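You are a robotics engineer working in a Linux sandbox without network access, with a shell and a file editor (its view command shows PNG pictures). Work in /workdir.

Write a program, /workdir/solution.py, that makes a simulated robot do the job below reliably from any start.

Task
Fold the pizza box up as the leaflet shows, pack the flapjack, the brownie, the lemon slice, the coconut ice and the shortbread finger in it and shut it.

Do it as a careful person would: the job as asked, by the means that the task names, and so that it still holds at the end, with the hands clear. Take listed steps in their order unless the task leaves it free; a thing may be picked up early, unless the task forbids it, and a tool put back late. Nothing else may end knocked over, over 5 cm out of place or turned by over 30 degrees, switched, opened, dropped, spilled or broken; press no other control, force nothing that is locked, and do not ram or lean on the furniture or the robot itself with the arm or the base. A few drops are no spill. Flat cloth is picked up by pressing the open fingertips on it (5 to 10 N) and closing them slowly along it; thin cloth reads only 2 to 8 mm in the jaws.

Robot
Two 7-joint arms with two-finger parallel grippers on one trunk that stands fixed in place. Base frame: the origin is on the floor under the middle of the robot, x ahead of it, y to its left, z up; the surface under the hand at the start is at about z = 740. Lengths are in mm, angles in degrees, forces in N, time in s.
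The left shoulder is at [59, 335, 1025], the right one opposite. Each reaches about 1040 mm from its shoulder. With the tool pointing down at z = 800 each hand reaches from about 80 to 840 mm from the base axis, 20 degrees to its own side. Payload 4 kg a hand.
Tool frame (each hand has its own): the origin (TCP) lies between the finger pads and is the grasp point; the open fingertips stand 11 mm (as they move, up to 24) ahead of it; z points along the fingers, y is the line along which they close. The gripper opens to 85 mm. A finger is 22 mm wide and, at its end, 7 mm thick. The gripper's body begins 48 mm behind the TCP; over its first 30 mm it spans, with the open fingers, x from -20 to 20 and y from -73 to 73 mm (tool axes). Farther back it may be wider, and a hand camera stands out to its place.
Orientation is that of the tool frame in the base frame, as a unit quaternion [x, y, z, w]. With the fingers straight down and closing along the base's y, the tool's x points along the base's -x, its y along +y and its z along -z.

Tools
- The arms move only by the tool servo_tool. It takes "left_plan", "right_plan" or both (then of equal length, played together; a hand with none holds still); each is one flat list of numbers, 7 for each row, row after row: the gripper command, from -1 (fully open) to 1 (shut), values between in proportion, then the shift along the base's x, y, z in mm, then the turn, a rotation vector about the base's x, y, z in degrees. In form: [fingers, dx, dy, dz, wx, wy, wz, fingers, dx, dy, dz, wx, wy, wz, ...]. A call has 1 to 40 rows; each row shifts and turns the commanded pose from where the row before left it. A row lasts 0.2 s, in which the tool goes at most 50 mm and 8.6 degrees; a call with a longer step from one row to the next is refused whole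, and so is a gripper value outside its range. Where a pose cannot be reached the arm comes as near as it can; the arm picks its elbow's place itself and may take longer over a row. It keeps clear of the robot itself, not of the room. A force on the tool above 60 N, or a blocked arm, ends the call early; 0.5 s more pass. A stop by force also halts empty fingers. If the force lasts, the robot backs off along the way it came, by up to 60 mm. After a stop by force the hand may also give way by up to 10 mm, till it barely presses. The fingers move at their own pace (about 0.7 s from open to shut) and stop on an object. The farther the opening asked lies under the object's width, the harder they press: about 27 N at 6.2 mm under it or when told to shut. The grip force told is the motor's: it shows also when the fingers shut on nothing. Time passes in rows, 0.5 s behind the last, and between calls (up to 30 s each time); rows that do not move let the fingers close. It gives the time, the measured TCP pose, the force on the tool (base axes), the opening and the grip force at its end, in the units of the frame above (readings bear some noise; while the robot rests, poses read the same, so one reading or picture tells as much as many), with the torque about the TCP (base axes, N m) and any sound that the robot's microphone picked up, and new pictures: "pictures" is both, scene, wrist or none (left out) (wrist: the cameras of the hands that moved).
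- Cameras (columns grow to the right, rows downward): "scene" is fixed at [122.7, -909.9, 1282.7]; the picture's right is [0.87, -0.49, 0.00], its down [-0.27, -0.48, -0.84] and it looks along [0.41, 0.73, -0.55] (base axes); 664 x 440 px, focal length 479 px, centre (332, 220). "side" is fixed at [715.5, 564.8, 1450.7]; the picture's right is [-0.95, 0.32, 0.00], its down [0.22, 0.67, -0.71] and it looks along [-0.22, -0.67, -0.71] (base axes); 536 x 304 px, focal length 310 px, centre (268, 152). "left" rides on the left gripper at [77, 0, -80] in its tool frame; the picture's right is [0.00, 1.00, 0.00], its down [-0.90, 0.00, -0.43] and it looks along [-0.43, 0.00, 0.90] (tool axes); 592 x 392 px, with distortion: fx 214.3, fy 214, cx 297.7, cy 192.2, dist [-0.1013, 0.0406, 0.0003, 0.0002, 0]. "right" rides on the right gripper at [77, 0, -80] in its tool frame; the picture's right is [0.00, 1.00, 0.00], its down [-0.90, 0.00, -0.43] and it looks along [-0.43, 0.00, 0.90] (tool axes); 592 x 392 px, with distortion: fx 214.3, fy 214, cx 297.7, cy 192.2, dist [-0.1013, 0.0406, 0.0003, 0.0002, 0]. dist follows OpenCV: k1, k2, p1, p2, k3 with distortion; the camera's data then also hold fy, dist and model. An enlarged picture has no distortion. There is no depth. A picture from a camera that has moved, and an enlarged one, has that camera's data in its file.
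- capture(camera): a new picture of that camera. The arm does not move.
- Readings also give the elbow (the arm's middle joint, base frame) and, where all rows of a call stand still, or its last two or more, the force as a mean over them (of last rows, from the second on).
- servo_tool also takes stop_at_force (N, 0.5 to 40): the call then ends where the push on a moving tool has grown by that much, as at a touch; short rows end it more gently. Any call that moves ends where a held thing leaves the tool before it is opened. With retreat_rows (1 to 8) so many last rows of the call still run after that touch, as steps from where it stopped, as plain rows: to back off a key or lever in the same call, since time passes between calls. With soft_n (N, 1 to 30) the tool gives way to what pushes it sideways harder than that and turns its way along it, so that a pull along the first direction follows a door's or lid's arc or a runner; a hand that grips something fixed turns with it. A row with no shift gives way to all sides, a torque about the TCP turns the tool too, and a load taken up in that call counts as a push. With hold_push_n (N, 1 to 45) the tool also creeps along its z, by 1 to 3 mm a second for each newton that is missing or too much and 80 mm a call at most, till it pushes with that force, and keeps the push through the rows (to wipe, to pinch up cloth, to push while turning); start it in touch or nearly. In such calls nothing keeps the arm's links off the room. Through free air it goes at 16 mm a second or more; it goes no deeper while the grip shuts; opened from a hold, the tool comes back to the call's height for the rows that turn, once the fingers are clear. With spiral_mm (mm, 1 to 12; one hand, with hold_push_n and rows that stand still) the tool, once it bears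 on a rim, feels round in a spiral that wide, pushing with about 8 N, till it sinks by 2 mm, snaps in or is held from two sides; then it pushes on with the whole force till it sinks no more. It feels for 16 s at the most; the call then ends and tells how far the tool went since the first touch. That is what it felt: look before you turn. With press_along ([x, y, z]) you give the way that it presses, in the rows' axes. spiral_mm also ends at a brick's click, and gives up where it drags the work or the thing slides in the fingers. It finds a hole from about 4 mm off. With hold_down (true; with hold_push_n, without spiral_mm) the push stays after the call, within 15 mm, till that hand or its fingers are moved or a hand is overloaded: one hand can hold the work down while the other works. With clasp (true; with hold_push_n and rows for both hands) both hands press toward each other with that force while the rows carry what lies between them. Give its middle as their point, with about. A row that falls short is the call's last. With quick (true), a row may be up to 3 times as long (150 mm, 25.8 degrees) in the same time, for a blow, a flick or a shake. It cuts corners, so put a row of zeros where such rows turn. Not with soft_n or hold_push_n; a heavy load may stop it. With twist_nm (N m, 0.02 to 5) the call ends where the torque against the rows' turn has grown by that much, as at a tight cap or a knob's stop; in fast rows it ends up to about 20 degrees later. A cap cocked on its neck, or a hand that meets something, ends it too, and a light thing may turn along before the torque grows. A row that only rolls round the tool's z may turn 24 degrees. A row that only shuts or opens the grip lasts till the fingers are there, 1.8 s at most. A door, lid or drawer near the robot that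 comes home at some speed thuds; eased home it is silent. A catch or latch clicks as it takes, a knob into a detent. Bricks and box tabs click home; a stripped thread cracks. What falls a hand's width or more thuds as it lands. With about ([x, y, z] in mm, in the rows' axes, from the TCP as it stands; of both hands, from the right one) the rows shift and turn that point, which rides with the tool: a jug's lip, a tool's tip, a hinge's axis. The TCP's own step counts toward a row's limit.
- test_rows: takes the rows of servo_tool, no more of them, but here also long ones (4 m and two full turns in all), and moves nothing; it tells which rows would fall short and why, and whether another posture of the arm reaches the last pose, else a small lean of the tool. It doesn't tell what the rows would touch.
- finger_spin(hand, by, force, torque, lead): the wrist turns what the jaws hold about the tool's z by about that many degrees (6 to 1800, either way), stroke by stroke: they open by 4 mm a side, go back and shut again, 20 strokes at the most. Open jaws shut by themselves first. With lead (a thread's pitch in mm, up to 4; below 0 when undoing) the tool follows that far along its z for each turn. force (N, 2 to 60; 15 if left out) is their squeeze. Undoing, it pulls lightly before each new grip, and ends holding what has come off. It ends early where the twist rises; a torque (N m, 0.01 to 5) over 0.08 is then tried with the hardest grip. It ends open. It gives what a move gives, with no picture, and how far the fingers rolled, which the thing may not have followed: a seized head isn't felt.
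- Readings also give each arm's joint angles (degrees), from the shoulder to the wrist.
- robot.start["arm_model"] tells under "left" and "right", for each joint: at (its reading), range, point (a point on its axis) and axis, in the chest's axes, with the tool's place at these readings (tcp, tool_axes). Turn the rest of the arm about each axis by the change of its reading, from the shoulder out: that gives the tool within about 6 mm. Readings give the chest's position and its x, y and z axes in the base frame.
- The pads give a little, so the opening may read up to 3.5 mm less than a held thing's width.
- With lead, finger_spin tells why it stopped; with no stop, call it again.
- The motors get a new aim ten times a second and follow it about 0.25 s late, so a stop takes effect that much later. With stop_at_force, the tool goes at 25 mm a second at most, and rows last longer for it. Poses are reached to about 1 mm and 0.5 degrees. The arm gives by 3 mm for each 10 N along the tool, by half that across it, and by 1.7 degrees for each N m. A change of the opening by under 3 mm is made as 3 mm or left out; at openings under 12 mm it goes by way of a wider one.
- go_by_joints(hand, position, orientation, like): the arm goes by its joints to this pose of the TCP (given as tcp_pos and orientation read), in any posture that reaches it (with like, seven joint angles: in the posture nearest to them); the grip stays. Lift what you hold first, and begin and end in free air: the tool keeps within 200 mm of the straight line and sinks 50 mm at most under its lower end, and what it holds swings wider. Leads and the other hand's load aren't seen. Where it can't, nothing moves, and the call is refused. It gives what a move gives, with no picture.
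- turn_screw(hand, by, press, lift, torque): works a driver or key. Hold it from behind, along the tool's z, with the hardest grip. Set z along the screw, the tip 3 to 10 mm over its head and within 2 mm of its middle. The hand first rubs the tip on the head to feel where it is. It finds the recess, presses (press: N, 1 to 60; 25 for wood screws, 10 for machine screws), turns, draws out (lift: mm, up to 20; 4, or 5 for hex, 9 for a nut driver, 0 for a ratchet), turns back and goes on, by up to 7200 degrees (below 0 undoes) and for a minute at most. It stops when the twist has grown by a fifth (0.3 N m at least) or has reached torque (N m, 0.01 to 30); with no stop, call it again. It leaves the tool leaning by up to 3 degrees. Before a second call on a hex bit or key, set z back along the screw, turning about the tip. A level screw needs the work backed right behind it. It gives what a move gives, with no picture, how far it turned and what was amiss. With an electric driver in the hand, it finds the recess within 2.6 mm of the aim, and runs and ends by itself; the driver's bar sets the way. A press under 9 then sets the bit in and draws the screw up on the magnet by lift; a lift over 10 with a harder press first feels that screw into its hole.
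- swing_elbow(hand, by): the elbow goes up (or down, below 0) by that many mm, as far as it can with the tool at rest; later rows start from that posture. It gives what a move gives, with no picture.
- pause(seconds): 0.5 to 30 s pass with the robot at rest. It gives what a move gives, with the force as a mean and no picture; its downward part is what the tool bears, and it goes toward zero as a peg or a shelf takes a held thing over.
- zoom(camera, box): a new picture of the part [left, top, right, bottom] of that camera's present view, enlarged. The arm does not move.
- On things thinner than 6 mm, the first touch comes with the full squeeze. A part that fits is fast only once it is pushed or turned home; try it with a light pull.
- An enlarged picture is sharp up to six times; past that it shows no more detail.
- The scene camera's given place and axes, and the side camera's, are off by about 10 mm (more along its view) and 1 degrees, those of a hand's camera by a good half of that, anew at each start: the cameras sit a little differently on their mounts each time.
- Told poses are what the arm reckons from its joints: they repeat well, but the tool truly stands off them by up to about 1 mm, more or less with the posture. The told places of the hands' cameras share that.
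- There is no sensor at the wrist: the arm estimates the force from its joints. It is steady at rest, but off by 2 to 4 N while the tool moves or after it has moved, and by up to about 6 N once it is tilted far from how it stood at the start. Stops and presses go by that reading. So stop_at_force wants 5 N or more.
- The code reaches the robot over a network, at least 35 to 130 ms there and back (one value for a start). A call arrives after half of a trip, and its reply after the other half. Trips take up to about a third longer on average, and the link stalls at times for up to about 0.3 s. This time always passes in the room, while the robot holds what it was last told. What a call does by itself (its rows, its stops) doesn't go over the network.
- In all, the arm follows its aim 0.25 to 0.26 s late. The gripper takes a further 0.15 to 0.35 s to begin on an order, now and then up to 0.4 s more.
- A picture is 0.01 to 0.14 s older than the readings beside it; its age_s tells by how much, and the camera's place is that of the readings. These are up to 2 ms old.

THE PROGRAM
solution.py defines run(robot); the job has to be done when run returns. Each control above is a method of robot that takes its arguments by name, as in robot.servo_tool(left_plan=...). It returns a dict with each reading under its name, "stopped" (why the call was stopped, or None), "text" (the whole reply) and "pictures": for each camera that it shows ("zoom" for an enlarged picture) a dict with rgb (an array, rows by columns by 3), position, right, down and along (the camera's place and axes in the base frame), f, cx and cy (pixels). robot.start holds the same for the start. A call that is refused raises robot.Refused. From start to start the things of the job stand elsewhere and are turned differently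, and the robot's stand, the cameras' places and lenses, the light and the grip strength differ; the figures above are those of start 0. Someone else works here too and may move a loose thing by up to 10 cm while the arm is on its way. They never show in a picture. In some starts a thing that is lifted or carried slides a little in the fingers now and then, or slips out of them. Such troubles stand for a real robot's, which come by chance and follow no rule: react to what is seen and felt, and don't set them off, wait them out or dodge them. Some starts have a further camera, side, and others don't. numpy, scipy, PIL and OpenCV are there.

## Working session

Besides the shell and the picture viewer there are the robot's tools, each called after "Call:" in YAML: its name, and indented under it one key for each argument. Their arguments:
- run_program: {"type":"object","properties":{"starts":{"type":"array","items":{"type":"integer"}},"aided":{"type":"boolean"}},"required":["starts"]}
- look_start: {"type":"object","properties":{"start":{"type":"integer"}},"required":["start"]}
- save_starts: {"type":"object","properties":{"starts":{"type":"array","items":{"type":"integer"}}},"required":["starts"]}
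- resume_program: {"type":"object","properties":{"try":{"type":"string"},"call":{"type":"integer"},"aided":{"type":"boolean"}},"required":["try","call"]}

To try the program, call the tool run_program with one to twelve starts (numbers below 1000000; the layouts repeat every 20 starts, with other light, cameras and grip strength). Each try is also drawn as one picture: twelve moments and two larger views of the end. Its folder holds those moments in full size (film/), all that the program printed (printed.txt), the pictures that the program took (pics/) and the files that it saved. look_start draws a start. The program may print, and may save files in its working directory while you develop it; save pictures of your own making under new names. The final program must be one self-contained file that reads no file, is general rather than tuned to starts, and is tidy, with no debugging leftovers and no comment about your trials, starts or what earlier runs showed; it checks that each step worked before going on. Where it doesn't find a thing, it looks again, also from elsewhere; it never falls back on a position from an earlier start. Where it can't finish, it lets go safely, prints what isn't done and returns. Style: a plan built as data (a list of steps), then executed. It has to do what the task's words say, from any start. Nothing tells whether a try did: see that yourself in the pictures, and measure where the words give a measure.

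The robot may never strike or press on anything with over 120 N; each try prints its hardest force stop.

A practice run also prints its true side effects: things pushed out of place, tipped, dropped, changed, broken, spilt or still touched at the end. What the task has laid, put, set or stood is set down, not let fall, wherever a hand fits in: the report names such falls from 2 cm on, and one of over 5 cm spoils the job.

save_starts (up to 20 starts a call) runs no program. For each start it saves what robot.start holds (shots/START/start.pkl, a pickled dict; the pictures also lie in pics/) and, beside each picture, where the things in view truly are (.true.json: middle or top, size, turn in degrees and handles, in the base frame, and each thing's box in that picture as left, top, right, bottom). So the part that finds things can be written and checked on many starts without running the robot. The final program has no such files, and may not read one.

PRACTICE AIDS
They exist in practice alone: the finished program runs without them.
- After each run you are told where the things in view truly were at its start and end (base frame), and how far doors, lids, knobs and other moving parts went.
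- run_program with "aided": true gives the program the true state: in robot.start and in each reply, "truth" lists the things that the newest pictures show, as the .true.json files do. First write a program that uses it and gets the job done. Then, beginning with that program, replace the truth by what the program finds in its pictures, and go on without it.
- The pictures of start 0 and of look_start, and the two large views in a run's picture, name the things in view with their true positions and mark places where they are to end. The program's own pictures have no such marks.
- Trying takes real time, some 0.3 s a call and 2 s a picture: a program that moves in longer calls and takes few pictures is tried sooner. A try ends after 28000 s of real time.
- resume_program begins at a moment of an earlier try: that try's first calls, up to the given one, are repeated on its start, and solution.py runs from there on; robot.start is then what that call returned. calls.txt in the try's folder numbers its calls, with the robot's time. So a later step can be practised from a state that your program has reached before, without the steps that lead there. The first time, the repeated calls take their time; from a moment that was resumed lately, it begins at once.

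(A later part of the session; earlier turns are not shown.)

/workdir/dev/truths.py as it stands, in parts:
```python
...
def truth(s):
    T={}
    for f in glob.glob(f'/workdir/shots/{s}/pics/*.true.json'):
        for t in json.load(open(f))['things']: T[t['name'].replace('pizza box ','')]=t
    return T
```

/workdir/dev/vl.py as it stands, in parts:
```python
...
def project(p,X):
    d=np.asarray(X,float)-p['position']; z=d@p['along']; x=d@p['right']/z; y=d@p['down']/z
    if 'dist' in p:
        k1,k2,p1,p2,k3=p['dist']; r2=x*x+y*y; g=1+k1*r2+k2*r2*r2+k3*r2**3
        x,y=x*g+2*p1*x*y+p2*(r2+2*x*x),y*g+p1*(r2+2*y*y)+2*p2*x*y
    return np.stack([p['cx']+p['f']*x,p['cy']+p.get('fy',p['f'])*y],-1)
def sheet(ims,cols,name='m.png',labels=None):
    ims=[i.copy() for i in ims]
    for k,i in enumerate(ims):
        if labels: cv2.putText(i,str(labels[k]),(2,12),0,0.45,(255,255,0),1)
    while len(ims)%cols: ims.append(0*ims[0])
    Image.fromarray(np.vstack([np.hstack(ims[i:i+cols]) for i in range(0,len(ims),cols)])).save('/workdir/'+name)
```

```bash
cd /workdir; cat src/d_survey.py src/e_job.py src/f_fold.py
```

```text
def survey(job):
    views = []
    for hand, place, azimuth, like in ((job.left, (470, 90, 1030), 270, (-15, 28, -45, 85, 20, 75, 55)),
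                                       (job.right, (450, -330, 1030), 90, (-15, 28, -45, 85, 20, 75, 55))):
        axes = leaning(0, 0, azimuth)
        hand.reply = job.robot.go_by_joints(hand=hand.name, position=list(place),
                                            orientation=Rotation.from_matrix(axes).as_quat().tolist(), like=list(like))
        hand.sync()
    job.first_sight()
    for hand, y, azimuth in ((job.left, -150, 90), (job.right, 170, 270)):
        job.travel(hand, hand.within_reach(job.box.tip((0, y, 230), leaning(0, np.sign(y) * 0.1, azimuth), 85)))
    job.glance()
    job.look()


# ---------------------------------------------------------------------------------------------
# The work place
# ---------------------------------------------------------------------------------------------

@dataclass(frozen=True)
class Hold:
    """One hand pressing on a point of the box. `tool` is as for `leaning`, in the box frame."""
    hand: str
    point: tuple
    tool: tuple
    width: float
    force: float

    def way_up(self, axes):
        """The way to come and go: along the fingers where they lean over the tray, else straight."""
        return -axes[:, 2] / -axes[2, 2] if self.tool[1] < -0.8 else UP

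    def pose(self, job, height):
        pose = job.box.tip(self.point, leaning(*self.tool), self.width)
        if self.width == 0:
            pose = job.hands[self.hand].within_reach(pose)
        return pose.shifted(tip_drop(pose.axes, self.width) * UP + height * self.way_up(pose.axes))


@dataclass(frozen=True)
class Site:
    """A place for the box, square to the table's edge.

    Its middle is `inset` in from the edge, but `least_x` from the robot, and `room` from the cakes.
    The nearer the edge, the farther (by `spread`) it lies out past the right shoulder."""
    inset: float
    y: float
    least_x: float = 0
    spread: float = 0
    room: float = 15
    play: float = 5


class Job:
    """The two hands and what is known of the things on the table."""

    def __init__(self, robot):
        self.robot = robot
        self.hands = {name: Hand(robot, name) for name in SHOULDERS}
        self.left, self.right = self.hands["left"], self.hands["right"]
        self.eyes = {hand: Eye(robot, hand) for hand in self.hands.values()}
        self.box = self.edge = self.hold = None
        self.cakes, self.packed = {}, {}

    def travel(self, hand, pose, over_lid=True):
        """Go to a pose over the top of the box, or only of its tray."""
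        hand.travel(pose, max(self.box.top() + 60, 115) if over_lid else 100)

    def lookout(self, hand, shift=(0, 0, 0)):
        """The pose from which a hand sees its half of the box."""
        if hand is self.left:
            point, lean = vec(17, -150, 250), -0.25
        else:
            point, lean = vec(17, 290 if self.hold is ON_LID else 170, 250), 0.25
        point[2] = max(point[2], self.box.top() + 50)
        return hand.within_reach(self.box.tip(point + shift, leaning(0, lean, 180), 85))

    def free_hands(self):
        return [hand for hand in self.hands.values() if not hand.holding]

    def glance(self):
        """Locate the box from where the free hands are. Tells whether it was seen."""
        return locate_box(self.box, [self.eyes[hand].view() for hand in self.free_hands()])

    def look(self):
        """Locate the box from the lookouts, or failing that from around them."""
        for shift in ((0, 0, 0), (-40, 0, 40), (50, 0, 60)):
            for hand in self.free_hands():
                self.travel(hand, self.lookout(hand, shift))
            if self.glance():
                return
        raise Failed("the box is not to be seen")

    def approach(self, *holds):
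        """Bring hands down to their holds, looking on the way whether the box is still there."""
        for _ in range(4):
            hovering = [hold.pose(self, 85) for hold in holds]
            for hold, pose in zip(holds, hovering):
                self.travel(self.hands[hold.hand], pose)
            self.glance()
            if all(np.linalg.norm(hold.pose(self, 85).place - pose.place) < 10 for hold, pose in zip(holds, hovering)):
                move_hands({self.hands[hold.hand]: [hold.pose(self, 22).slow(3), hold.pose(self, 2).slow(3)]
                            for hold in holds})
                return
        raise Failed("the box does not stay in its place")

    def take_hold(self, hold):
        """Change to this hold on the box, or to none."""
        if self.hold and hold is not self.hold:
            self.release()
            self.look()
        if hold and hold is not self.hold:
            self.approach(hold)
            self.hold = hold
            self.hands[hold.hand].press(hold.force)

    def release(self):
        hand = self.hands[self.hold.hand]
        hand.let_go(70 * self.hold.way_up(hand.axes))
        self.hold = None

    def past_edge(self, y):
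        """The x in the box frame at which a finger, at this y, hangs just clear of the table's edge."""
        return self.edge.inset(self.box.point(0, y, 0)) + 25

    def box_at(self, site):
        """The box as it would stand at a site, or as near to the right of it as the cakes allow."""
        cakes = [cake.corners()[:4] for cake in self.cakes.values() if not self.is_packed(cake)]
        wanted = site.y + site.spread * (self.edge.x - 320)
        for y in np.arange(wanted, wanted - 150, -10):
            x = max(self.edge.x + self.edge.slope * y + site.inset, site.least_x)
            goal = replace(self.box, x=x, y=y, yaw=180 - bearing((1, self.edge.slope)))
            on_the_way = [self.box.between(goal, share) for share in np.linspace(0.1, 1, 10)]
            if all(goal.gap(cake) >= site.room and box.gap(cake) >= min(12, self.box.gap(cake) - 1)
                   for cake in cakes for box in on_the_way):
                return goal
        raise Failed("the cakes leave no room for the box")

    def is_packed(self, cake):
        corners = np.array([self.box.local(corner) for corner in cake.corners()])
        return bool(np.all(np.abs(corners[:, :2] - (0, 2)) < 80))

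    def withdraw(self):
        """Let go of everything and lift the hands clear."""
        for hand in self.hands.values():
            try:
                hand.let_go()
                hand.sync()
                hand.move(Pose(hand.place + UP * max(TABLE + 250 - hand.place[2], 0)), slack=250)
            except (Failed, self.robot.Refused) as trouble:
                print(f"The {hand.name} hand could not withdraw: {trouble}.")


# ---------------------------------------------------------------------------------------------
# Folding. A crease springs back to about half of its bend, and to a little more if it is held.
# ---------------------------------------------------------------------------------------------

BY_RIGHT = Hold("right", (-10, 45, CARD), (0, 0.3, 270), 60, 32)
BY_LEFT = Hold("left", (0, -45, CARD), (0, -0.25, 90), 56, 32)
ON_FAR_CORNER = Hold("right", (-113, 168, CARD), (0, 0, 180), 60, 32)
ON_LID = Hold("left", (-5, 215, CARD), (0, -0.9, 90), 36, 30)
ON_FRONT_WALL = Hold("left", (0, -97, 52), (0, -0.6, 90), 0, 12)
ROUND_FRONT_WALL = Hold("left", (0, -93, 34), (0, 0, 180), 40, 0)


@dataclass(frozen=True)
class Push:
    """The hand that pushes a flap up, the point of the crease where it does so, and how it leans."""
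    hand: str
    crease: tuple
    length: float
    tool: tuple

    def axes(self, job, outward):
        """The tool's axes in the box frame, such that the hand can get to the flap's edge."""
        rim = vec(*self.crease, 0) + self.length * vec(*outward, 0)
        return spin(-job.box.yaw) @ job.hands[self.hand].within_reach(job.box.tip(rim, leaning(*self.tool))).axes


PUSHES = {
    "right side": Push("left", (SIDE_X, -55), WALL, (0.4, -0.3, 90)),
    "left side": Push("right", (-SIDE_X, 55), WALL, (-0.5, 0.2, 330)),
    "right lid wing": Push("right", (WING_X, 275), WING, (0.4, 0.5, 270)),
    "left lid wing": Push("right", (-WING_X, 270), WING, (-0.5, 0.2, 270)),
    "lid flap": Push("right", (70, FLAP_Y), FLAP, (0, 0.6, 180)),
}


def is_at(box, goal, site):
    off = goal.local(box.point(0, 0, 0))
    return abs(off[0]) < site.play and abs(off[1]) < 3 * site.play and abs(wrap(goal.yaw - box.yaw)) < site.play / 3


def drag(job, site):
    """Drag the open blank to a site, with one finger pressing on its base and one on its lid."""
    box, goal = job.box, job.box_at(site)
    if is_at(box, goal, site):
        return True
    on_lid = next((y for y in (270, 230, 190) if job.edge.inset(box.point(0, y, 0)) > 30), 150)
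    job.approach(Hold("left", (0, -30, CARD), (0, -0.2, 180), 0, 10),
                 Hold("right", (0, on_lid, CARD), (0, 0.2, 180), 0, 10))
    pushing = dict(hold_push_n=10, hold_down=True, press_along=[0, 0, -1])
    move_hands({hand: [Pose(rows=4)] for hand in job.free_hands()}, **pushing)
    paths = {}
    for hand in job.free_hands():
        hand.holding, tip = True, hand.place + tip_length(0) * hand.axes[:, 2]
        stages = [box.between(goal, share) for share in np.linspace(0.2, 1.12, 5)]  # the fingers slip a little
        paths[hand] = [Pose(hand.place + stage.point(*box.local(tip)) - tip) for stage in stages]
    move_hands(paths, step=25, **pushing)
    for hand in paths:
        hand.let_go(70 * UP)
    box.x, box.y, box.yaw = goal.x, goal.y, goal.yaw
    job.look()
    return is_at(box, goal, site)


def slide(job, site):
    """Slide the locked tray to a site by its front wall."""
    box, goal, hand = job.box, job.box_at(site), job.left
    if is_at(box, goal, site):
        return True
    job.approach(ROUND_FRONT_WALL)
    hand.grip(0, rows=5)
    grip = box.local(hand.place), spin(-box.yaw) @ hand.axes
    hand.move(Pose(goal.point(*grip[0]), spin(goal.yaw) @ grip[1]), step=25)
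    hand.grip(ROUND_FRONT_WALL.width)
    hand.move(Pose(hand.place + 70 * UP))
    box.x, box.y, box.yaw = goal.x, goal.y, goal.yaw
    job.look()
    return is_at(box, goal, site)


def break_far_creases(job):
    """Tip the blank up against its held far corner, so that the far flaps come to stand off the table."""
    box, push = job.box, PUSHES["right side"]
    path = box.swing((-SIDE_X, push.crease[1], HINGE), (1, 0), 2 * SIDE_X + WALL, push.axes(job, (1, 0)),
                     [-1.5, *steps(0, 65, 6.5)], 26)
    job.travel(job.left, path[0].shifted(box.vector(11, 0, 0)))
    job.left.move(*path, path[-1].slow(5))
    job.left.move(*path[:2:-1], path[3].shifted(box.vector(15, 0, -15)), path[3].shifted(box.vector(25, 0, 40)))
    job.release()
    box.expect("left side", 18, 10)
    box.expect("left lid wing", 16, 10)


def fold_flap(job, name, peak, seconds):
    """Get a finger behind a flap, push it over to `peak` and hold it there."""
    box, push = job.box, PUSHES[name]
    hand, outward = job.hands[push.hand], PANELS[name].outward
    tool = push.axes(job, outward)

    def swing(angles, bite):
        return box.swing((*push.crease, HINGE), outward, push.length, tool, angles, bite)

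    rest = box.angles[name]
    over_the_edge = not name.startswith("left")
    start = max(rest - 20, -6 if over_the_edge else 22)
    path = swing(steps(start, peak), 0.4 * push.length if rest < 35 else 0.27 * push.length)
    path = path if over_the_edge else above_table(path)
    away = box.vector(*outward, 0)
    job.travel(hand, path[0].shifted((11 if name == "right side" else 20) * away))
    hand.move(*path, path[-1].shifted(-6 * UP if name.endswith("side") and peak > 140 else 0).slow(2))
    job.robot.pause(seconds=seconds)
    rest = max(rest, (0.5 if seconds < 5 else 0.59) * peak)
    back = swing(steps(peak, max(rest - 25, 50)), 0.27 * push.length)
    hand.move(*back, back[-1].shifted(15 * away + 60 * UP))
    box.expect(name, rest, 15)


def fold_ears(job, end, peak, seconds):
    """Sweep the two ears at one end of the sides inwards."""
    box = job.box
    hand, tool = (job.right, leaning(0, 0.3, 270)) if end == "back" else (job.left, leaning(0, -0.2, 120))
    for side in ("left", "right"):
        name, stand = f"{side} {end} ear", box.angles[f"{side} side"]
        across, straight = vec(*PANELS[f"{side} side"].outward, 0), vec(*PANELS[name].outward, 0)
        inward = UP * cos(stand) - across * sin(stand)
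        crease = SIDE_X * across + EAR_Y * straight + 22 * (across * cos(stand) + UP * sin(stand))
        again = box.angles[name] > 45
        path = []
        for angle in steps(55, peak, 14) if again else [-60, *steps(-30, peak, 14)]:
            point = crease + 40 * (straight * cos(angle) + inward * sin(angle))
            point += 11 * (straight * sin(angle) - inward * cos(angle))
            path.append(hand.within_reach(box.tip((*point[:2], 20 if again else 15), tool)))
        job.travel(hand, path[0])
        hand.move(*path, path[-1].slow(5 * seconds))
        hand.move(*path[:-7:-1], path[-6].shifted(70 * UP))
        box.expect(name, 0.58 * peak, 15)


def raise_front_wall(job):
    """Lift the front panels where they overhang the table, and push them over towards the base."""
    box, tool = job.box, leaning(0, -0.6, 180)
    lift = box.swing((job.past_edge(-190), -WALL_Y, HINGE), (0, -1), 101, tool, [-3, *steps(0, 56, 7)], 20)
    push = [box.tip(point, tool, rows=2) for point in (
        (72, -130, 66), (71, -112, 80), (70, -98, 86), (70, -80, 84), (70, -66, 72), (70, -61, 60))]
    job.travel(job.left, lift[0].shifted(box.vector(0, -20, 0)))
    job.left.move(*lift, *push, push[-1].slow(2))
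    job.left.move(push[4], push[3], box.tip((70, -110, 88), tool, rows=2), box.tip((70, -160, 85), tool, rows=2))
    box.expect("front wall", 45, 15)
    box.expect("wall top", 35, 25)
    box.expect("inner wall", 20, 20)


def roll_inner_wall(job):
    """Roll the inner wall down with open jaws astride the wall, then press its tabs into their slots.

    The outer finger props the front wall. The inner one stays close to the wall's top, so that the
    top crease bends first, and carries no load downwards while the tabs brush over the base."""
    box, hand = job.box, job.left

    def jaws(outer, inner, rows=3):
        outer, inner = vec(0, *outer), vec(0, *inner)
        _, ahead, up = inner - outer
        return box.tip((outer + inner) / 2, leaning(0, -up / ahead, 180), np.hypot(ahead, up), rows)

    job.travel(hand, jaws((-190, 42), (-164, 73)))
    hand.move(jaws((-130, 42), (-104, 73)), jaws((-99, 40), (-73, 71)))
    for height, inner in ((22, (-73, 52)), (22, (-67, 44)), (21, (-68, 36)), (20, (-72, 30)), (18, (-76, 26)),
                          (12, (-70, 18)), (8, (-63, 10)), (9, (-73, 10)), (10, (-81, 11))):
        hand.move(jaws((-99, height), inner))
    hand.move(replace(jaws((-98, 12), (-88.5, 12), 6), width=0))
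    hand.grip(40)
    hand.move(Pose(hand.place + 70 * UP))
    tool = leaning(0, -0.2, 180)
    hand.move(box.tip((0, -93, 80), tool, rows=4), box.tip((0, -93, 56), tool, rows=2))
    clicks = hand.press(18, rows=12)["text"].count("click")
    hand.let_go()
    for name in ("front wall", "wall top", "inner wall"):
        box.expect(name, 90, 3 if clicks else 30)
    for name in ("left side", "right side", "left front ear", "right front ear"):
        box.expect(name, 90, 3 if clicks else 10)


def raise_back_wall(job):
    """Stand the back wall and the lid up by the wing that overhangs the table."""
    box = job.box
    path = box.swing((105, WALL_Y, HINGE), (0, 1), 218, leaning(0, 0.6, 180), [-2, *steps(0, 98, 6)], 22)
    job.travel(job.right, path[0].shifted(box.vector(0, 25, 0)))
    job.right.move(*path, path[-1].slow(5))
    job.right.move(*path[:3:-1], path[4].shifted(box.vector(0, 50, 0)))
    box.expect("back wall", 25, 15)
    box.expect("lid", 3, 8)


def astride_wing(box, side, angle, lid_x, wing_x, depth, off=0):
    """Open jaws with one finger on the lid's back and one on a wing's, for the lid at `angle` to the table."""
    across = vec(*PANELS[f"{side} lid wing"].outward, 0)
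    along, back = vec(0, cos(angle), sin(angle)), vec(0, sin(angle), -cos(angle))
    middle = vec(0, WALL_Y, WALL + 2) + 135 * along + off * back
    on_lid, on_wing = middle + lid_x * across + HINGE * back, middle + wing_x * across - depth * back
    closing = unit(on_wing - on_lid)
    normal = np.cross(closing, along)
    normal *= np.sign(normal @ back)
    handy = 0.15 * across + vec(0, -0.45 if side == "right" else -0.15, 1)
    share = max(normal @ handy / np.hypot(normal @ handy, along @ handy), 0.42)
    wrist = share * normal + np.sqrt(1 - share ** 2) * along
    camera = np.cross(wrist, closing)
    camera *= np.sign(camera @ normal)
    tool = np.column_stack([camera, np.cross(-wrist, camera), -wrist])
    return box.tip((on_lid + on_wing) / 2 + 11 * camera, tool, np.linalg.norm(on_wing - on_lid), 2)


def shut_lid(job):
    """Swing the lid over, and squeeze its wings in while they enter. Their spring then holds it shut."""
    box, left, right, tool = job.box, job.left, job.right, leaning(0, 0.7, 180)
    lift = above_table(box.swing((-60, WALL_Y, HINGE), (0, 1), 232, tool, [8, *steps(14, 90, 6)], 25))
    lift += box.swing((-60, WALL_Y, WALL + HINGE), (0, 1), 182, tool, steps(96, 116, 6), 35)
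    job.travel(right, lift[0].shifted(box.vector(0, 45, 0)))
    right.move(*lift)
    right.move(astride_wing(box, "left", 116, 68, 104, 12))
    left.let_go(box.vector(0, -20, 45))
    job.hold = None
    beside = astride_wing(box, "right", 116, 68, 104, 12, off=35)
    left.move(box.tip((120, -130, 150), leaning(0.2, -0.5, 60)), beside.shifted(box.vector(70, -30, 20)), beside,
              astride_wing(box, "right", 116, 68, 104, 12))
    sweep = [(117, 66, 96, 18), (118, 63, 89, 21), *((angle, 60, 84, 22) for angle in steps(120, 150, 6)),
             (154, 66, 100, 14), *((angle, 66, 102, 14) for angle in (162, 170, 176, 182, 182))]
    move_hands({left: [astride_wing(box, "right", *stage) for stage in sweep],
                right: [astride_wing(box, "left", *stage) for stage in sweep]})
    move_hands({hand: [Pose(hand.place + 80 * UP)] for hand in (left, right)})
    job.robot.pause(seconds=3)
    box.expect("back wall", 90, 10)
    box.expect("lid", 90, 20)
    for name in ("left lid wing", "right lid wing", "lid flap"):
        box.expect(name, 90, 5)
```

```bash
cd /workdir; cat src/g_pack.py src/h_plan.py; cat mk0.sh dev/shim0.py dev/vl.py dev/truths.py
```

```text
# ---------------------------------------------------------------------------------------------
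# Packing
# ---------------------------------------------------------------------------------------------

GENTLE = 2.3  # N, enough to carry a cake and well short of denting it
PLAY = 14  # how much wider than a cake the jaws come down over it


def grasp_pose(cake, azimuth, lean, width, height=0.0):
    """Jaws round a cake with the camera towards `azimuth` and the wrist leaning away from it."""
    ahead = spin(azimuth)[:, 0]
    axes = tool_axes(lean * np.cross(ahead, UP), azimuth)
    tip = vec(cake.x, cake.y, cake.z + 2.5 + 11 * sin(lean) + height) + 7 * sin(lean) * ahead
    return Pose(tip - tip_length(width) * axes[:, 2], axes, width)


def choose_grasp(job, cake, lean, across_length):
    """The camera's azimuth and the width of the best grasp: in reach, with room for the fingers."""
    others = [cv2.convexHull(other.corners()[:, :2].astype(np.float32))
              for other in job.cakes.values() if other.name != cake.name]
    choices = []
    for quarter in range(4):
        azimuth, width = cake.yaw + 90 * quarter, cake.size[1 - quarter % 2]
        pose = grasp_pose(cake, azimuth, lean, width)
        fingers = [vec(cake.x, cake.y, 0) + spin(azimuth) @ (x, side * (width / 2 + y), 0)
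                   for x in (-11, 0, 11) for y in (0, PLAY / 2 + 7) for side in (-1, 1)]
        room = min([10, job.box.gap(fingers) + 10 * (job.box.gap([(cake.x, cake.y)]) < 0)] +
                   [-cv2.pointPolygonTest(hull, (x, y), True) for hull in others for x, y, _ in fingers])
        reach = np.linalg.norm(pose.place - WRIST_BACK * pose.axes[:, 2] - SHOULDERS["left"])
        strain = abs(reach - np.clip(reach, REACH[0] + 15, REACH[1])) + 0.02 * abs(job.left.roll(pose.place, pose.axes) - 290)
        misfit = abs(width - cake.size[0 if across_length else 1])
        if width + PLAY <= 85:
            choices.append((strain + 8 * max(3 - room, 0) - 0.2 * room + min(3 * misfit, 25), azimuth, width))
    return min(choices)[1:]


def squeeze(hand, width):
    """Close on a cake a little harder each time, until it is gripped. Tells whether it is."""
    for give in (3, 4.5, 6):
        hand.move(Pose(width=width + 5), Pose(width=width - give, rows=4))
        if hand.read("grasp_force") >= GENTLE:
            return True
    return hand.read("grasp_force") >= 1


def pack(job, name, slot, azimuth, lean, across_length=False):
    """Carry a cake to its slot in the box and set it down there."""
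    hand, box = job.left, job.box
    for _ in range(4):
        cake = job.cakes[name]
        grasp, width = choose_grasp(job, cake, lean, across_length)
        job.travel(hand, replace(grasp_pose(cake, grasp, lean, width, 75), width=width + PLAY), over_lid=False)
        seen = job.find_cake(name)
        if np.hypot(seen.x - cake.x, seen.y - cake.y) < 12 and abs(wrap(seen.yaw - cake.yaw, 90)) < 10:
            break
    grasp, width = choose_grasp(job, seen, lean, across_length)
    down = replace(grasp_pose(seen, grasp, lean, width), width=width + PLAY)
    job.travel(hand, down.shifted(35 * UP), over_lid=False)
    hand.move(down.slow(3))
    if squeeze(hand, width):
        goal = replace(seen, z=TABLE + CARD, yaw=seen.yaw + box.yaw + azimuth - grasp)
        goal.x, goal.y, _ = box.point(*slot, 0)
        down = replace(grasp_pose(goal, box.yaw + azimuth, lean, width, 0.7), width=hand.width)
        hand.travel(down.shifted(62 * UP), down.place[2] + 62 - TABLE)
        if hand.read("grasp_force") >= 0.6:
            hand.move(down.shifted(15 * UP).slow(2), down.slow(3))
            job.cakes[name] = goal
    hand.grip(width + 8)
    hand.move(Pose(hand.place + 75 * UP, rows=2))
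    return job.is_packed(job.find_cake(name))


# ---------------------------------------------------------------------------------------------
# The plan
# ---------------------------------------------------------------------------------------------

@dataclass(frozen=True)
class Step:
    """An action done under a hold. It has worked if it doesn't say otherwise and the creases in
    `angles` are then seen within their bounds."""
    name: str
    action: Callable
    arguments: tuple = ()
    hold: Hold = None
    angles: dict = field(default_factory=dict)
    tries: int = 3


def at_least(angle, *names):
    return {name: (angle, 180) for name in names}


SIDE_OUT = Site(105, -290, least_x=330)
FRONT_OUT = Site(48, -285, spread=0.55)
TO_PACK = Site(100, -200, least_x=435, room=45, play=10)

PLAN = [
    Step("find the blank, the cakes and the table's edge", survey),
    Step("bring the blank to the edge", drag, (SIDE_OUT,), tries=6),
    Step("break the far creases", break_far_creases, (), ON_FAR_CORNER, at_least(10, "left side")),
    Step("set the blank back to the edge", drag, (SIDE_OUT,), tries=6),
    Step("raise the right side", fold_flap, ("right side", 100, 0.5), BY_RIGHT, at_least(35, "right side")),
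    Step("set the right side upright", fold_flap, ("right side", 150, 10), BY_RIGHT, at_least(81, "right side")),
    Step("raise the left side", fold_flap, ("left side", 100, 0.5), BY_LEFT, at_least(35, "left side")),
    Step("set the left side upright", fold_flap, ("left side", 150, 10), BY_LEFT, at_least(81, "left side")),
    Step("fold the back ears in", fold_ears, ("back", 143, 3), BY_LEFT,
         at_least(65, "left back ear", "right back ear")),
    Step("fold the front ears in", fold_ears, ("front", 143, 3), BY_RIGHT,
         at_least(70, "left front ear", "right front ear")),
    Step("bring the front panels over the edge", drag, (FRONT_OUT,), tries=6),
    Step("raise the front wall", raise_front_wall, (), BY_RIGHT, at_least(25, "front wall")),
    Step("roll the inner wall down and lock it", roll_inner_wall, (), BY_RIGHT, at_least(80, "front wall")),
    Step("bring the lid's wing over the edge", slide, (FRONT_OUT,)),
    Step("press the back ears home", fold_ears, ("back", 160, 6), BY_LEFT,
         at_least(85, "left back ear", "right back ear")),
    Step("raise the back wall", raise_back_wall, (), BY_LEFT, at_least(12, "back wall")),
    Step("fold the left wing", fold_flap, ("left lid wing", 110, 1), ON_LID, at_least(42, "left lid wing")),
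    Step("fold the right wing", fold_flap, ("right lid wing", 110, 1), ON_LID, at_least(42, "right lid wing")),
    Step("raise the lid's flap", fold_flap, ("lid flap", 100, 0.5), ON_LID, at_least(35, "lid flap")),
    Step("fold the lid's flap over", fold_flap, ("lid flap", 174, 10), ON_LID, at_least(92, "lid flap")),
    Step("slide the box back onto the table", slide, (TO_PACK,)),
    Step("pack the flapjack", pack, ("flapjack", (-36, 42), 90, 20), tries=5),
    Step("pack the brownie", pack, ("brownie", (36, 54), 90, 20), tries=5),
    Step("pack the lemon slice", pack, ("lemon slice", (-36, -34), 90, 10), tries=5),
    Step("pack the coconut ice", pack, ("coconut ice", (36, -52), 90, 10, True), tries=5),
    Step("pack the shortbread finger", pack, ("shortbread finger", (36, -1), 180, 15), tries=5),
    Step("bring the box between the hands", slide, (TO_PACK,)),
    Step("shut the lid", shut_lid, (), ON_FRONT_WALL, {"back wall": (80, 100), "lid": (85, 100)}),
]


def perform(job, step):
    for _ in range(step.tries):
        job.take_hold(step.hold)
        worked = step.action(job, *step.arguments) is not False
        if step.angles:
            job.look()
        if worked and all(low <= job.box.angles[name] <= high for name, (low, high) in step.angles.items()):
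            return
    raise Failed(f"it did not work in {step.tries} tries")


def run(robot):
    job = Job(robot)
    for index, step in enumerate(PLAN):
        try:
            perform(job, step)
        except (Failed, robot.Refused) as trouble:
            print(f"Could not {step.name}: {trouble}.")
            print("Not done:", "; ".join(later.name for later in PLAN[index:]))
            job.withdraw()
            return
    print("The box is folded, packed and shut.")
#!/bin/bash
cd /workdir; ./mk.sh src/a_base.py src/b_box.py src/d_survey.py src/e_job.py src/f_fold.py src/g_pack.py src/h_plan.py dev/shim0.py "$@"


# ---- truth shim
import pickle, time
np.set_printoptions(precision=1, suppress=True, linewidth=200)
XES=[372,283,255,280,270,272,222,324,283,270,285,320,322,280,322,230,284,227,212,335]
BOXES=[(543,-259),(454,-235),(432,-161),(534,-236),(472,-356),(439,-239),(360,-161),(446,-195),(421,-182),(421,-173),(458,-170),(489,-180),(480,-235),(435,-145),(538,-176),(373,-193),(427,-295),(396,-184),(403,-225),(501,-216)]
SH={'right side':'RS','left side':'LS','right front ear':'RF','left front ear':'LF','right back ear':'RB','left back ear':'LB','front wall':'FW','wall top':'WT','inner wall':'IW','back wall':'BW','lid':'LID','right lid wing':'RW','left lid wing':'LW','lid flap':'FL'}
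def log(*a):
    with open('log.txt','a') as f: print(*a,file=f)
def tt(r): return {t['name'].replace('pizza box ',''):t for t in r.get('truth',[])}
def tpose(T):
    t=T['pizza box']; yaw=t['yaw']
    ys=[np.degrees(np.arctan2(*(np.array(v['axis'])[1::-1])))+o for k,o in(('back wall',0),('front wall',180),('right side',90),('left side',-90)) if (v:=T.get(k))]
    yaw+=np.mean([0]+[(y-yaw+180)%360-180 for y in ys]); c=vec(*t['centre'])+spin(yaw)@vec(0,-96.5*(1-cos(t['tilt'])),0)
    return c[0],c[1],yaw%360,t['tilt']
class Spy:
    def __init__(s,r): s.r=r; s.n=0; s.T={}; s.start=r.start; s.Refused=r.Refused; s.step=''; s.T.update(tt(r.start)); s.pics=[]; s.t=0
    def __getattr__(s,k):
        f=getattr(s.r,k)
        def g(**kw):
            r=f(**kw); s.n+=1; s.T.update(tt(r)); s.t=r.get('time_s',s.t)
            if r['stopped'] and 'held thing' not in r['stopped']: log(f'   [{s.n}] stop:',r['stopped'][:90])
            for l in r['text'].split('\n'):
                if 'heard' in l or 'short' in l: log(f'   [{s.n}]',l.replace('out of reach, approached as far as the arm can','')[:150])
            if k=='capture': s.pics.append(dict(n=s.n,step=s.step,cam=kw['camera'],pic=r['pictures'][kw['camera']],truth=dict(s.T),reply={q:v for q,v in r.items() if q not in('pictures','truth','text')}))
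            return r
        return g
class Eye:
    def __init__(s,robot,hand): s.robot,s.hand=robot,hand
    def view(s): return s.robot.capture(camera=s.hand.name)
SPY=[None]
def locate_box(box,views):
    T=SPY[0].T; old=vec(box.x,box.y,box.yaw)
    box.x,box.y,box.yaw,box.angles['base']=tpose(T); ch=[]
    for k in SH:
        if k in T and (k in tt(views[-1]) or k in tt(views[0])):
            if abs(box.angles[k]-T[k]['now'])>0.9: ch.append(f"{SH[k]}={T[k]['now']:.0f}({box.angles[k]:.0f})")
            box.angles[k]=T[k]['now']
    if ch or np.abs(vec(box.x,box.y,box.yaw)-old).max()>1.5: log(f'   [{SPY[0].n}] box {box.x:.0f},{box.y:.0f}/{box.yaw:.1f}/{box.angles["base"]:.0f} d={vec(box.x,box.y,box.yaw)-old}',*ch)
    return True
def tcake(T,k):
    t=T[k]; return Cake(k,SIZES[k],t['centre'][0],t['centre'][1],TABLE+(3 if t['foot_top_z'][0]>742 else 0),t['yaw'])
def first_sight(job):
    c=tt(job.robot.start).get('pizza box')
    for e in job.eyes.values(): e.view()
    T=SPY[0].T
    for cam in ('scene','side'):
        if not all(k in T for k in SIZES): job.robot.capture(camera=cam)
    job.box=Box(*tpose(T)[:3]); s=int(np.argmin([np.hypot(x-job.box.x,y-job.box.y) for x,y in BOXES]))
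    job.edge=Edge(XES[s],0); job.cakes={k:tcake(T,k) for k in SIZES}
def find_cake(job,name):
    job.eyes[job.left].view(); job.cakes[name]=c=tcake(SPY[0].T,name); log('   cake',name,job.box.local(vec(c.x,c.y,c.z)),round(wrap(c.yaw-job.box.yaw)),'grip',job.left.read('grasp_force')); return c
Job.first_sight=first_sight; Job.find_cake=find_cake
_perform=perform; _run=run
def perform(job,step):
    job.robot.step=step.name; log(f'{step.name} @{job.robot.n}'); _perform(job,step)
_mh=move_hands
def move_hands(paths,**kw):
    want={h:[p for p in path if p.place is not None] for h,path in paths.items()}
    r=_mh(paths,**kw)
    for h,path in want.items():
        ds=[np.linalg.norm(p.place-WRIST_BACK*p.axes[:,2]-SHOULDERS[h.name]) for p in path if p.axes is not None]
        if ds and (min(ds)<255 or max(ds)>728): log(f'   [{SPY[0].n}] reach {h.name} {min(ds):.0f}..{max(ds):.0f}')
        e=np.linalg.norm(h.read('tcp_pos')-h.place); ea=np.linalg.norm(turn_between(Rotation.from_quat(h.read('orientation')).as_matrix(),h.axes))
        if (e>5 or ea>3) and not h.holding: log(f'   [{SPY[0].n}] off {h.name} {e:.0f}/{ea:.0f}',h.read('joint angles').round(),h.read('ft_force'))
    return r
def run(robot):
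    SPY[0]=s=Spy(robot); t0=time.time()
    try: _run(s)
    finally:
        log('end',s.n,s.t,'real',round(time.time()-t0)); pickle.dump(dict(start=robot.start,pics=s.pics),open('data.pkl','wb'))
import pickle,numpy as np,cv2,sys
from PIL import Image
np.set_printoptions(precision=1, suppress=True, linewidth=200)
def project(p,X):
    d=np.asarray(X,float)-p['position']; z=d@p['along']; x=d@p['right']/z; y=d@p['down']/z
    if 'dist' in p:
        k1,k2,p1,p2,k3=p['dist']; r2=x*x+y*y; g=1+k1*r2+k2*r2*r2+k3*r2**3
        x,y=x*g+2*p1*x*y+p2*(r2+2*x*x),y*g+p1*(r2+2*y*y)+2*p2*x*y
    return np.stack([p['cx']+p['f']*x,p['cy']+p.get('fy',p['f'])*y],-1)
def sheet(ims,cols,name='m.png',labels=None):
    ims=[i.copy() for i in ims]
    for k,i in enumerate(ims):
        if labels: cv2.putText(i,str(labels[k]),(2,12),0,0.45,(255,255,0),1)
    while len(ims)%cols: ims.append(0*ims[0])
    Image.fromarray(np.vstack([np.hstack(ims[i:i+cols]) for i in range(0,len(ims),cols)])).save('/workdir/'+name)
import json,glob,numpy as np
XE=[372,283,255,280,270,272,222,324,283,270,285,320,322,280,322,230,284,227,212,335]
def truth(s):
    T={}
    for f in glob.glob(f'/workdir/shots/{s}/pics/*.true.json'):
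        for t in json.load(open(f))['things']: T[t['name'].replace('pizza box ','')]=t
    return T
```

```bash
cd /workdir; cat > /tmp/v.py <<'E'
import sys; sys.path.insert(0,'dev')
from vl import *
D=pickle.load(open('runs/034_start4/data.pkl','rb'))
print(D['start'].keys()); print({k:(v.shape if hasattr(v,'shape') else v) for k,v in D['start']['pictures']['left'].items()})
for i,p in enumerate(D['pics']): print(i,p['n'],p['cam'][0],p['step'][:22],end=' | ')
P=D['pics']
sheet([cv2.resize(p['pic']['rgb'],(444,294)) for p in P[:12]],4,labels=[f"{i} {p['cam']} {p['step'][:20]}" for i,p in enumerate(P[:12])])
print(P[0]['truth']['pizza box']); print(P[0]['truth']['flapjack']); print(P[0]['truth'].keys())
E
python3 /tmp/v.py; cat mk.sh last.sh
```

```text
dict_keys(['stopped', 'text', 'time_s', 'left_tcp_pos', 'left_orientation', 'left_ft_force', 'left_torque', 'left_width', 'left_grasp_force', 'left_joint angles', 'left_elbow', 'right_tcp_pos', 'right_orientation', 'right_ft_force', 'right_torque', 'right_width', 'right_grasp_force', 'right_joint angles', 'right_elbow', 'chest position', 'chest axes', 'truth', 'pictures', 'arm_model'])
{'position': (3,), 'right': (3,), 'down': (3,), 'along': (3,), 'f': 214.3, 'cx': 297.7, 'cy': 192.2, 'fy': 214.0, 'dist': (5,), 'model': 'radial', 'age_s': 0.033, 'rgb': (392, 592, 3)}
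0 3 l find the blank, the ca | 1 4 r find the blank, the ca | 2 8 l find the blank, the ca | 3 9 r find the blank, the ca | 4 13 l find the blank, the ca | 5 14 r find the blank, the ca | 6 16 l bring the blank to the | 7 17 r bring the blank to the | 8 23 l bring the blank to the | 9 26 l bring the blank to the | 10 29 l bring the blank to the | 11 32 l bring the blank to the | 12 35 l bring the blank to the | 13 40 l break the far creases | 14 41 r break the far creases | 15 43 l break the far creases | 16 44 r break the far creases | 17 52 l break the far creases | 18 57 l raise the right side | 19 58 r raise the right side | 20 60 l raise the right side | 21 61 r raise the right side | 22 69 l raise the right side | 23 75 l set the right side upr | 24 80 l raise the left side | 25 81 r raise the left side | 26 83 l raise the left side | 27 84 r raise the left side | 28 92 r raise the left side | 29 98 r set the left side upri | 30 106 r fold the back ears in | 31 111 l fold the front ears in | 32 112 r fold the front ears in | 33 114 l fold the front ears in | 34 115 r fold the front ears in | 35 125 l fold the front ears in | 36 129 l slide the front panels | 37 132 l slide the front panels | 38 135 l slide the front panels | 39 138 l slide the front panels | 40 144 l raise the front wall | 41 165 l roll the inner wall do | 42 170 l slide the lid's wing o | 43 171 r slide the lid's wing o | 44 173 l slide the lid's wing o | 45 174 r slide the lid's wing o | 46 180 r slide the lid's wing o | 47 183 r slide the lid's wing o | 48 186 r slide the lid's wing o | 49 195 r press the back ears ho | 50 200 r raise the back wall | 51 205 l fold the left wing | 52 206 r fold the left wing | 53 208 l fold the left wing | 54 209 r fold the left wing | 55 217 r fold the left wing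 | 56 223 r fold the right wing | 57 229 r raise the lid's flap | 58 235 r fold the lid's flap ov | 59 240 l slide the box back ont | 60 241 r slide the box back ont | 61 243 l slide the box back ont | 62 244 r slide the box back ont | 63 251 r slide the box back ont | 64 254 r slide the box back ont | 65 257 r slide the box back ont | 66 260 r slide the box back ont | 67 263 r slide the box back ont | 68 269 l pack the flapjack | 69 270 r pack the flapjack | 70 272 l pack the flapjack | 71 283 l pack the flapjack | 72 285 l pack the brownie | 73 295 l pack the brownie | 74 297 l pack the lemon slice | 75 308 l pack the lemon slice | 76 310 l pack the coconut ice | 77 321 l pack the coconut ice | 78 323 l pack the shortbread fi | 79 331 l pack the shortbread fi | 80 333 l shut the lid | 81 334 r shut the lid | {'name': 'pizza box', 'centre': [472.0, -356.0, 741.0], 'size': [183.0, 193.0, 3.0], 'yaw': -167.0, 'tilt': 0, 'foot_top_z': [740.0, 743.0]}
{'name': 'flapjack', 'centre': [444.0, 73.0, 749.0], 'size': [62.0, 34.0, 19.0], 'yaw': -97.0, 'tilt': 0, 'foot_top_z': [740.0, 759.0]}
dict_keys(['pizza box', 'flapjack', 'inside', 'brownie', 'lemon slice', 'coconut ice', 'shortbread finger', 'back wall', 'left side', 'left back ear', 'right side', 'front wall', 'right back ear', 'left front ear', 'wall top', 'lid', 'right front ear', 'inner wall'])
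#!/bin/bash
cd /workdir; cat "$@" > solution.py; python3 -c "import ast;ast.parse(open('solution.py').read())"
#!/bin/bash
ls -d /workdir/runs/* | sort | tail -${1:-1} | head -1
```

View /workdir/m.png

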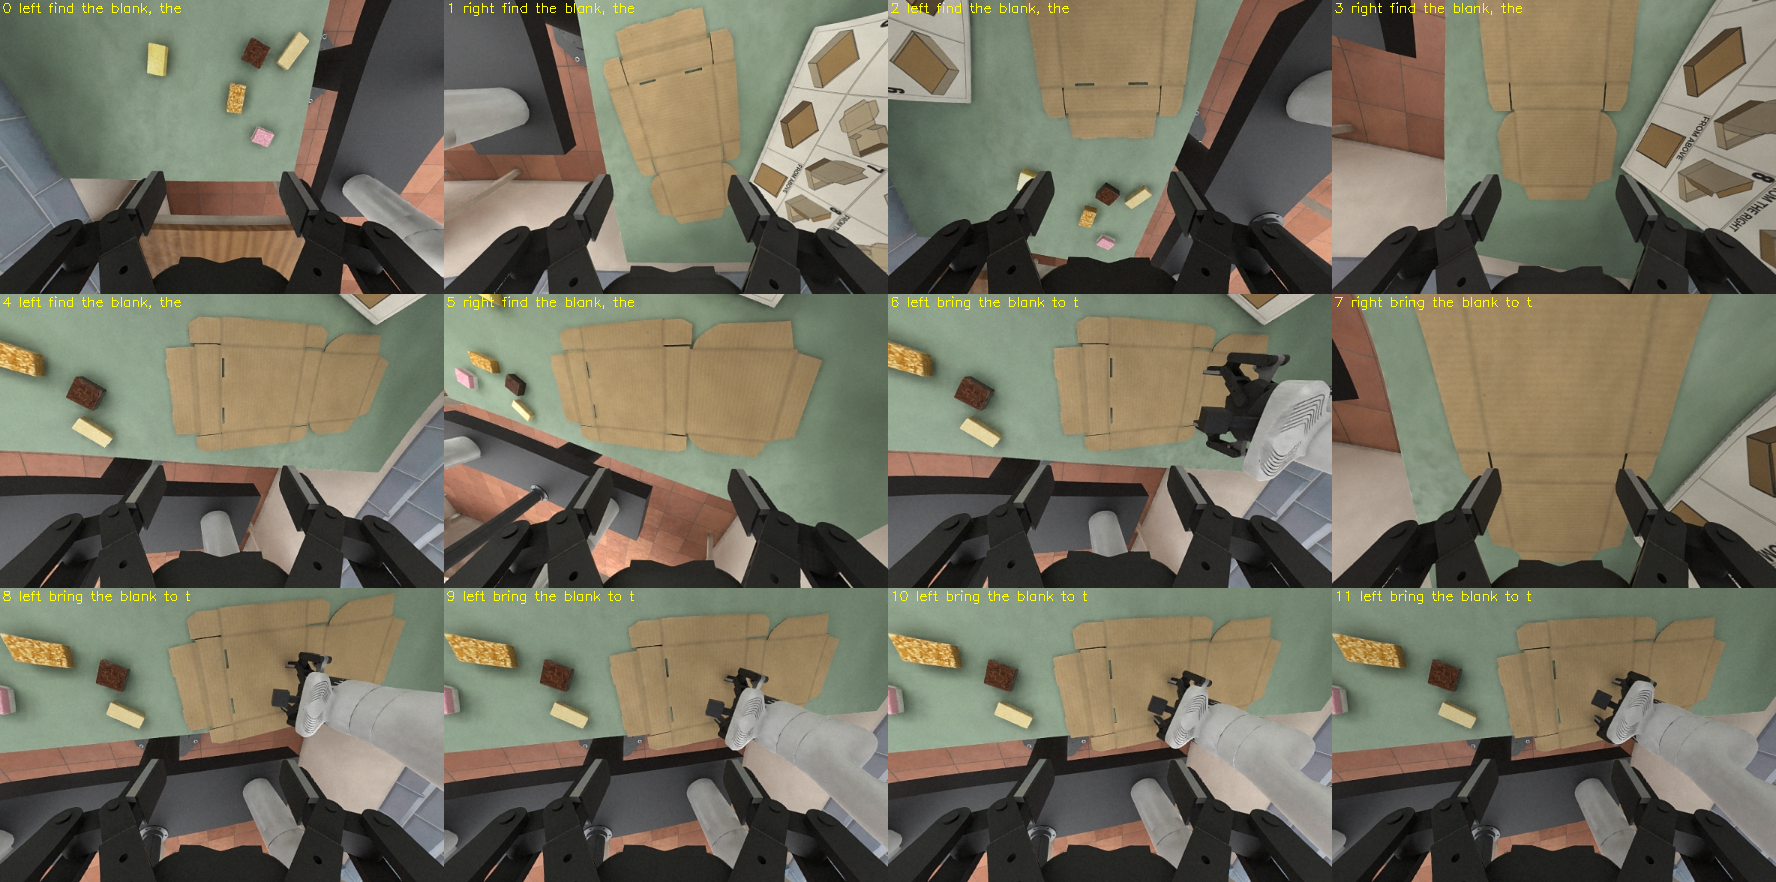

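```bash
cd /workdir; cat > /tmp/v.py <<'E'
import sys; sys.path.insert(0,'dev')
from vl import *
D=pickle.load(open('runs/034_start4/data.pkl','rb'))
P=D['pics']
I=[17,22,23,28,29,30,35,40,41,49,50,55,58,69,80,81]
sheet([cv2.resize(P[i]['pic']['rgb'],(444,294)) for i in I],4,labels=[f"{i} {P[i]['cam']} {P[i]['step'][:24]}" for i in I])
E
python3 /tmp/v.py; sed -n 1,12p runs/037_start16/log.txt; head -12 runs/034_start4/log.txt; head -12 runs/034_start4/calls.txt | cut -c1-200
```

```text
find the blank, the cakes and the table's edge @0
bring the blank to the edge @12
   [25] box 393,-293/180.7/0 d=[ 4.  -3.   0.7]
break the far creases @25
   [31] left hand : row 17 (row 17: the arm would meet the robot's body; short by 13.0 mm and 0.0 degrees)
   [31] off left 14/0 [ 77.  52.  -9.  98.  69.  28. -54.] [-1.4 -1.   0. ]
   [40] box 407,-284/177.1/0 d=[14.   9.  -3.5] LW=15(16)
set the blank back to the edge @40
   [44] box 407,-284/177.1/0 d=[0. 0. 0.] RS=1(0) LS=15(18)
   [53] box 397,-288/178.9/0 d=[ 8.   2.  -1.1]
raise the right side @53
   [59] left hand : row 17 (row 17: the arm would meet the robot's body; short by 8.0 mm and 0.0 degrees)
find the blank, the cakes and the table's edge @0 t=0
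   [5] off left 8/4 [ 38.  50. -41.  50.  28.  79.   9.] [-0.5 20.4  3.8]
   [6] off left 15/2 [ 40.  52. -40.  44.  29.  84.  10.] [-5.8 25.9  0.2]
   [9] box 472,-356/193.3/0 d=[0. 0. 0.]
   [10] off left 7/4 [ 41.  45. -28.  54.  12.  73. -73.] [-1.2 -0.3  0.1]
   [14] box 472,-356/193.3/0 d=[0. 0. 0.]
bring the blank to the edge @14 t=32
   [17] box 472,-356/193.3/0 d=[0. 0. 0.]
   [23] box 396,-327/188.7/0 d=[ 21.  -12.    8.7]
   [26] box 374,-317/186.3/0 d=[-1.  -2.   6.3]
   [29] box 371,-316/185.8/0 d=[-4.  -1.   5.8]
   [30] stop: stopped in row 1 (right hand): the held thing left the tool; the commanded pose is now the
1 5.9 s go_by_joints
2 17.5 s go_by_joints
3 17.7 s capture
4 17.8 s capture
5 20.3 s servo_tool
6 21.1 s servo_tool
7 23.3 s servo_tool
8 23.5 s capture
9 23.6 s capture
10 27.3 s servo_tool
11 28.1 s servo_tool
12 31.8 s servo_tool
```

View /workdir/m.png

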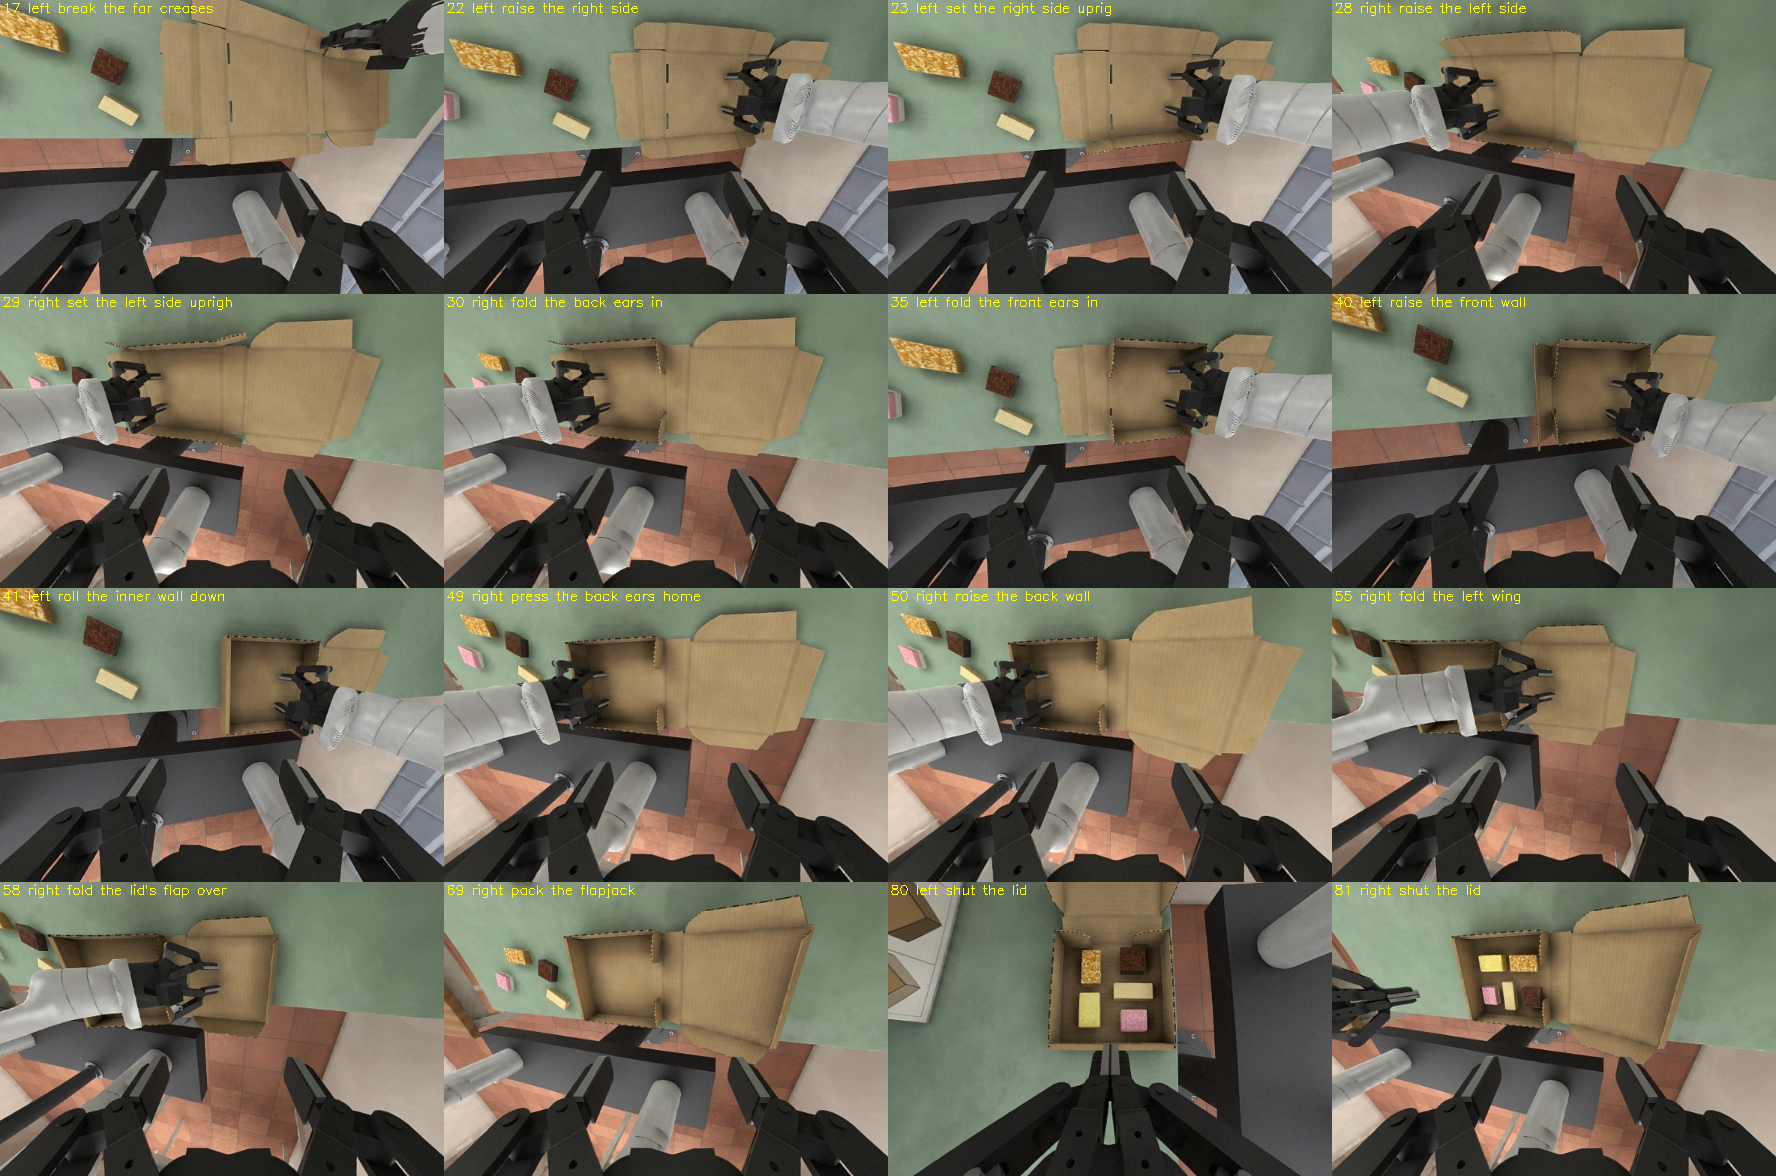

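```bash
cd /workdir; cat > /tmp/v.py <<'E'
import sys; sys.path.insert(0,'dev')
from vl import *
from truths import truth
print({s:truth(s)['pizza box']['foot_top_z'][0] for s in range(20) if 'pizza box' in truth(s)})
D=pickle.load(open('runs/034_start4/data.pkl','rb'))
P=D['pics']; N=['flapjack','brownie','lemon slice','coconut ice','shortbread finger']
ims=[]
for row in ([0]*5,[4,4,2,2,4],[70,72,74,76,78],[71,73,75,77,79]):
  for i,n in zip(row,N):
    u,v=project(P[i]['pic'],P[i]['truth'][n]['centre']).astype(int); r=40 if i<10 else 64
    im=np.pad(P[i]['pic']['rgb'],((r,r),(r,r),(0,0)))[v:v+2*r,u:u+2*r]
    ims.append(cv2.resize(im,(256,256),interpolation=cv2.INTER_CUBIC))
sheet(ims,5)
E
python3 /tmp/v.py
```

```text
{0: 740.0, 1: 740.0, 2: 740.0, 3: 740.0, 4: 740.0, 5: 740.0, 6: 740.0, 7: 740.0, 8: 740.0, 9: 740.0, 10: 740.0, 11: 740.0, 12: 740.0, 13: 740.0, 14: 740.0, 15: 740.0, 16: 740.0, 17: 740.0, 18: 740.0, 19: 740.0}
```

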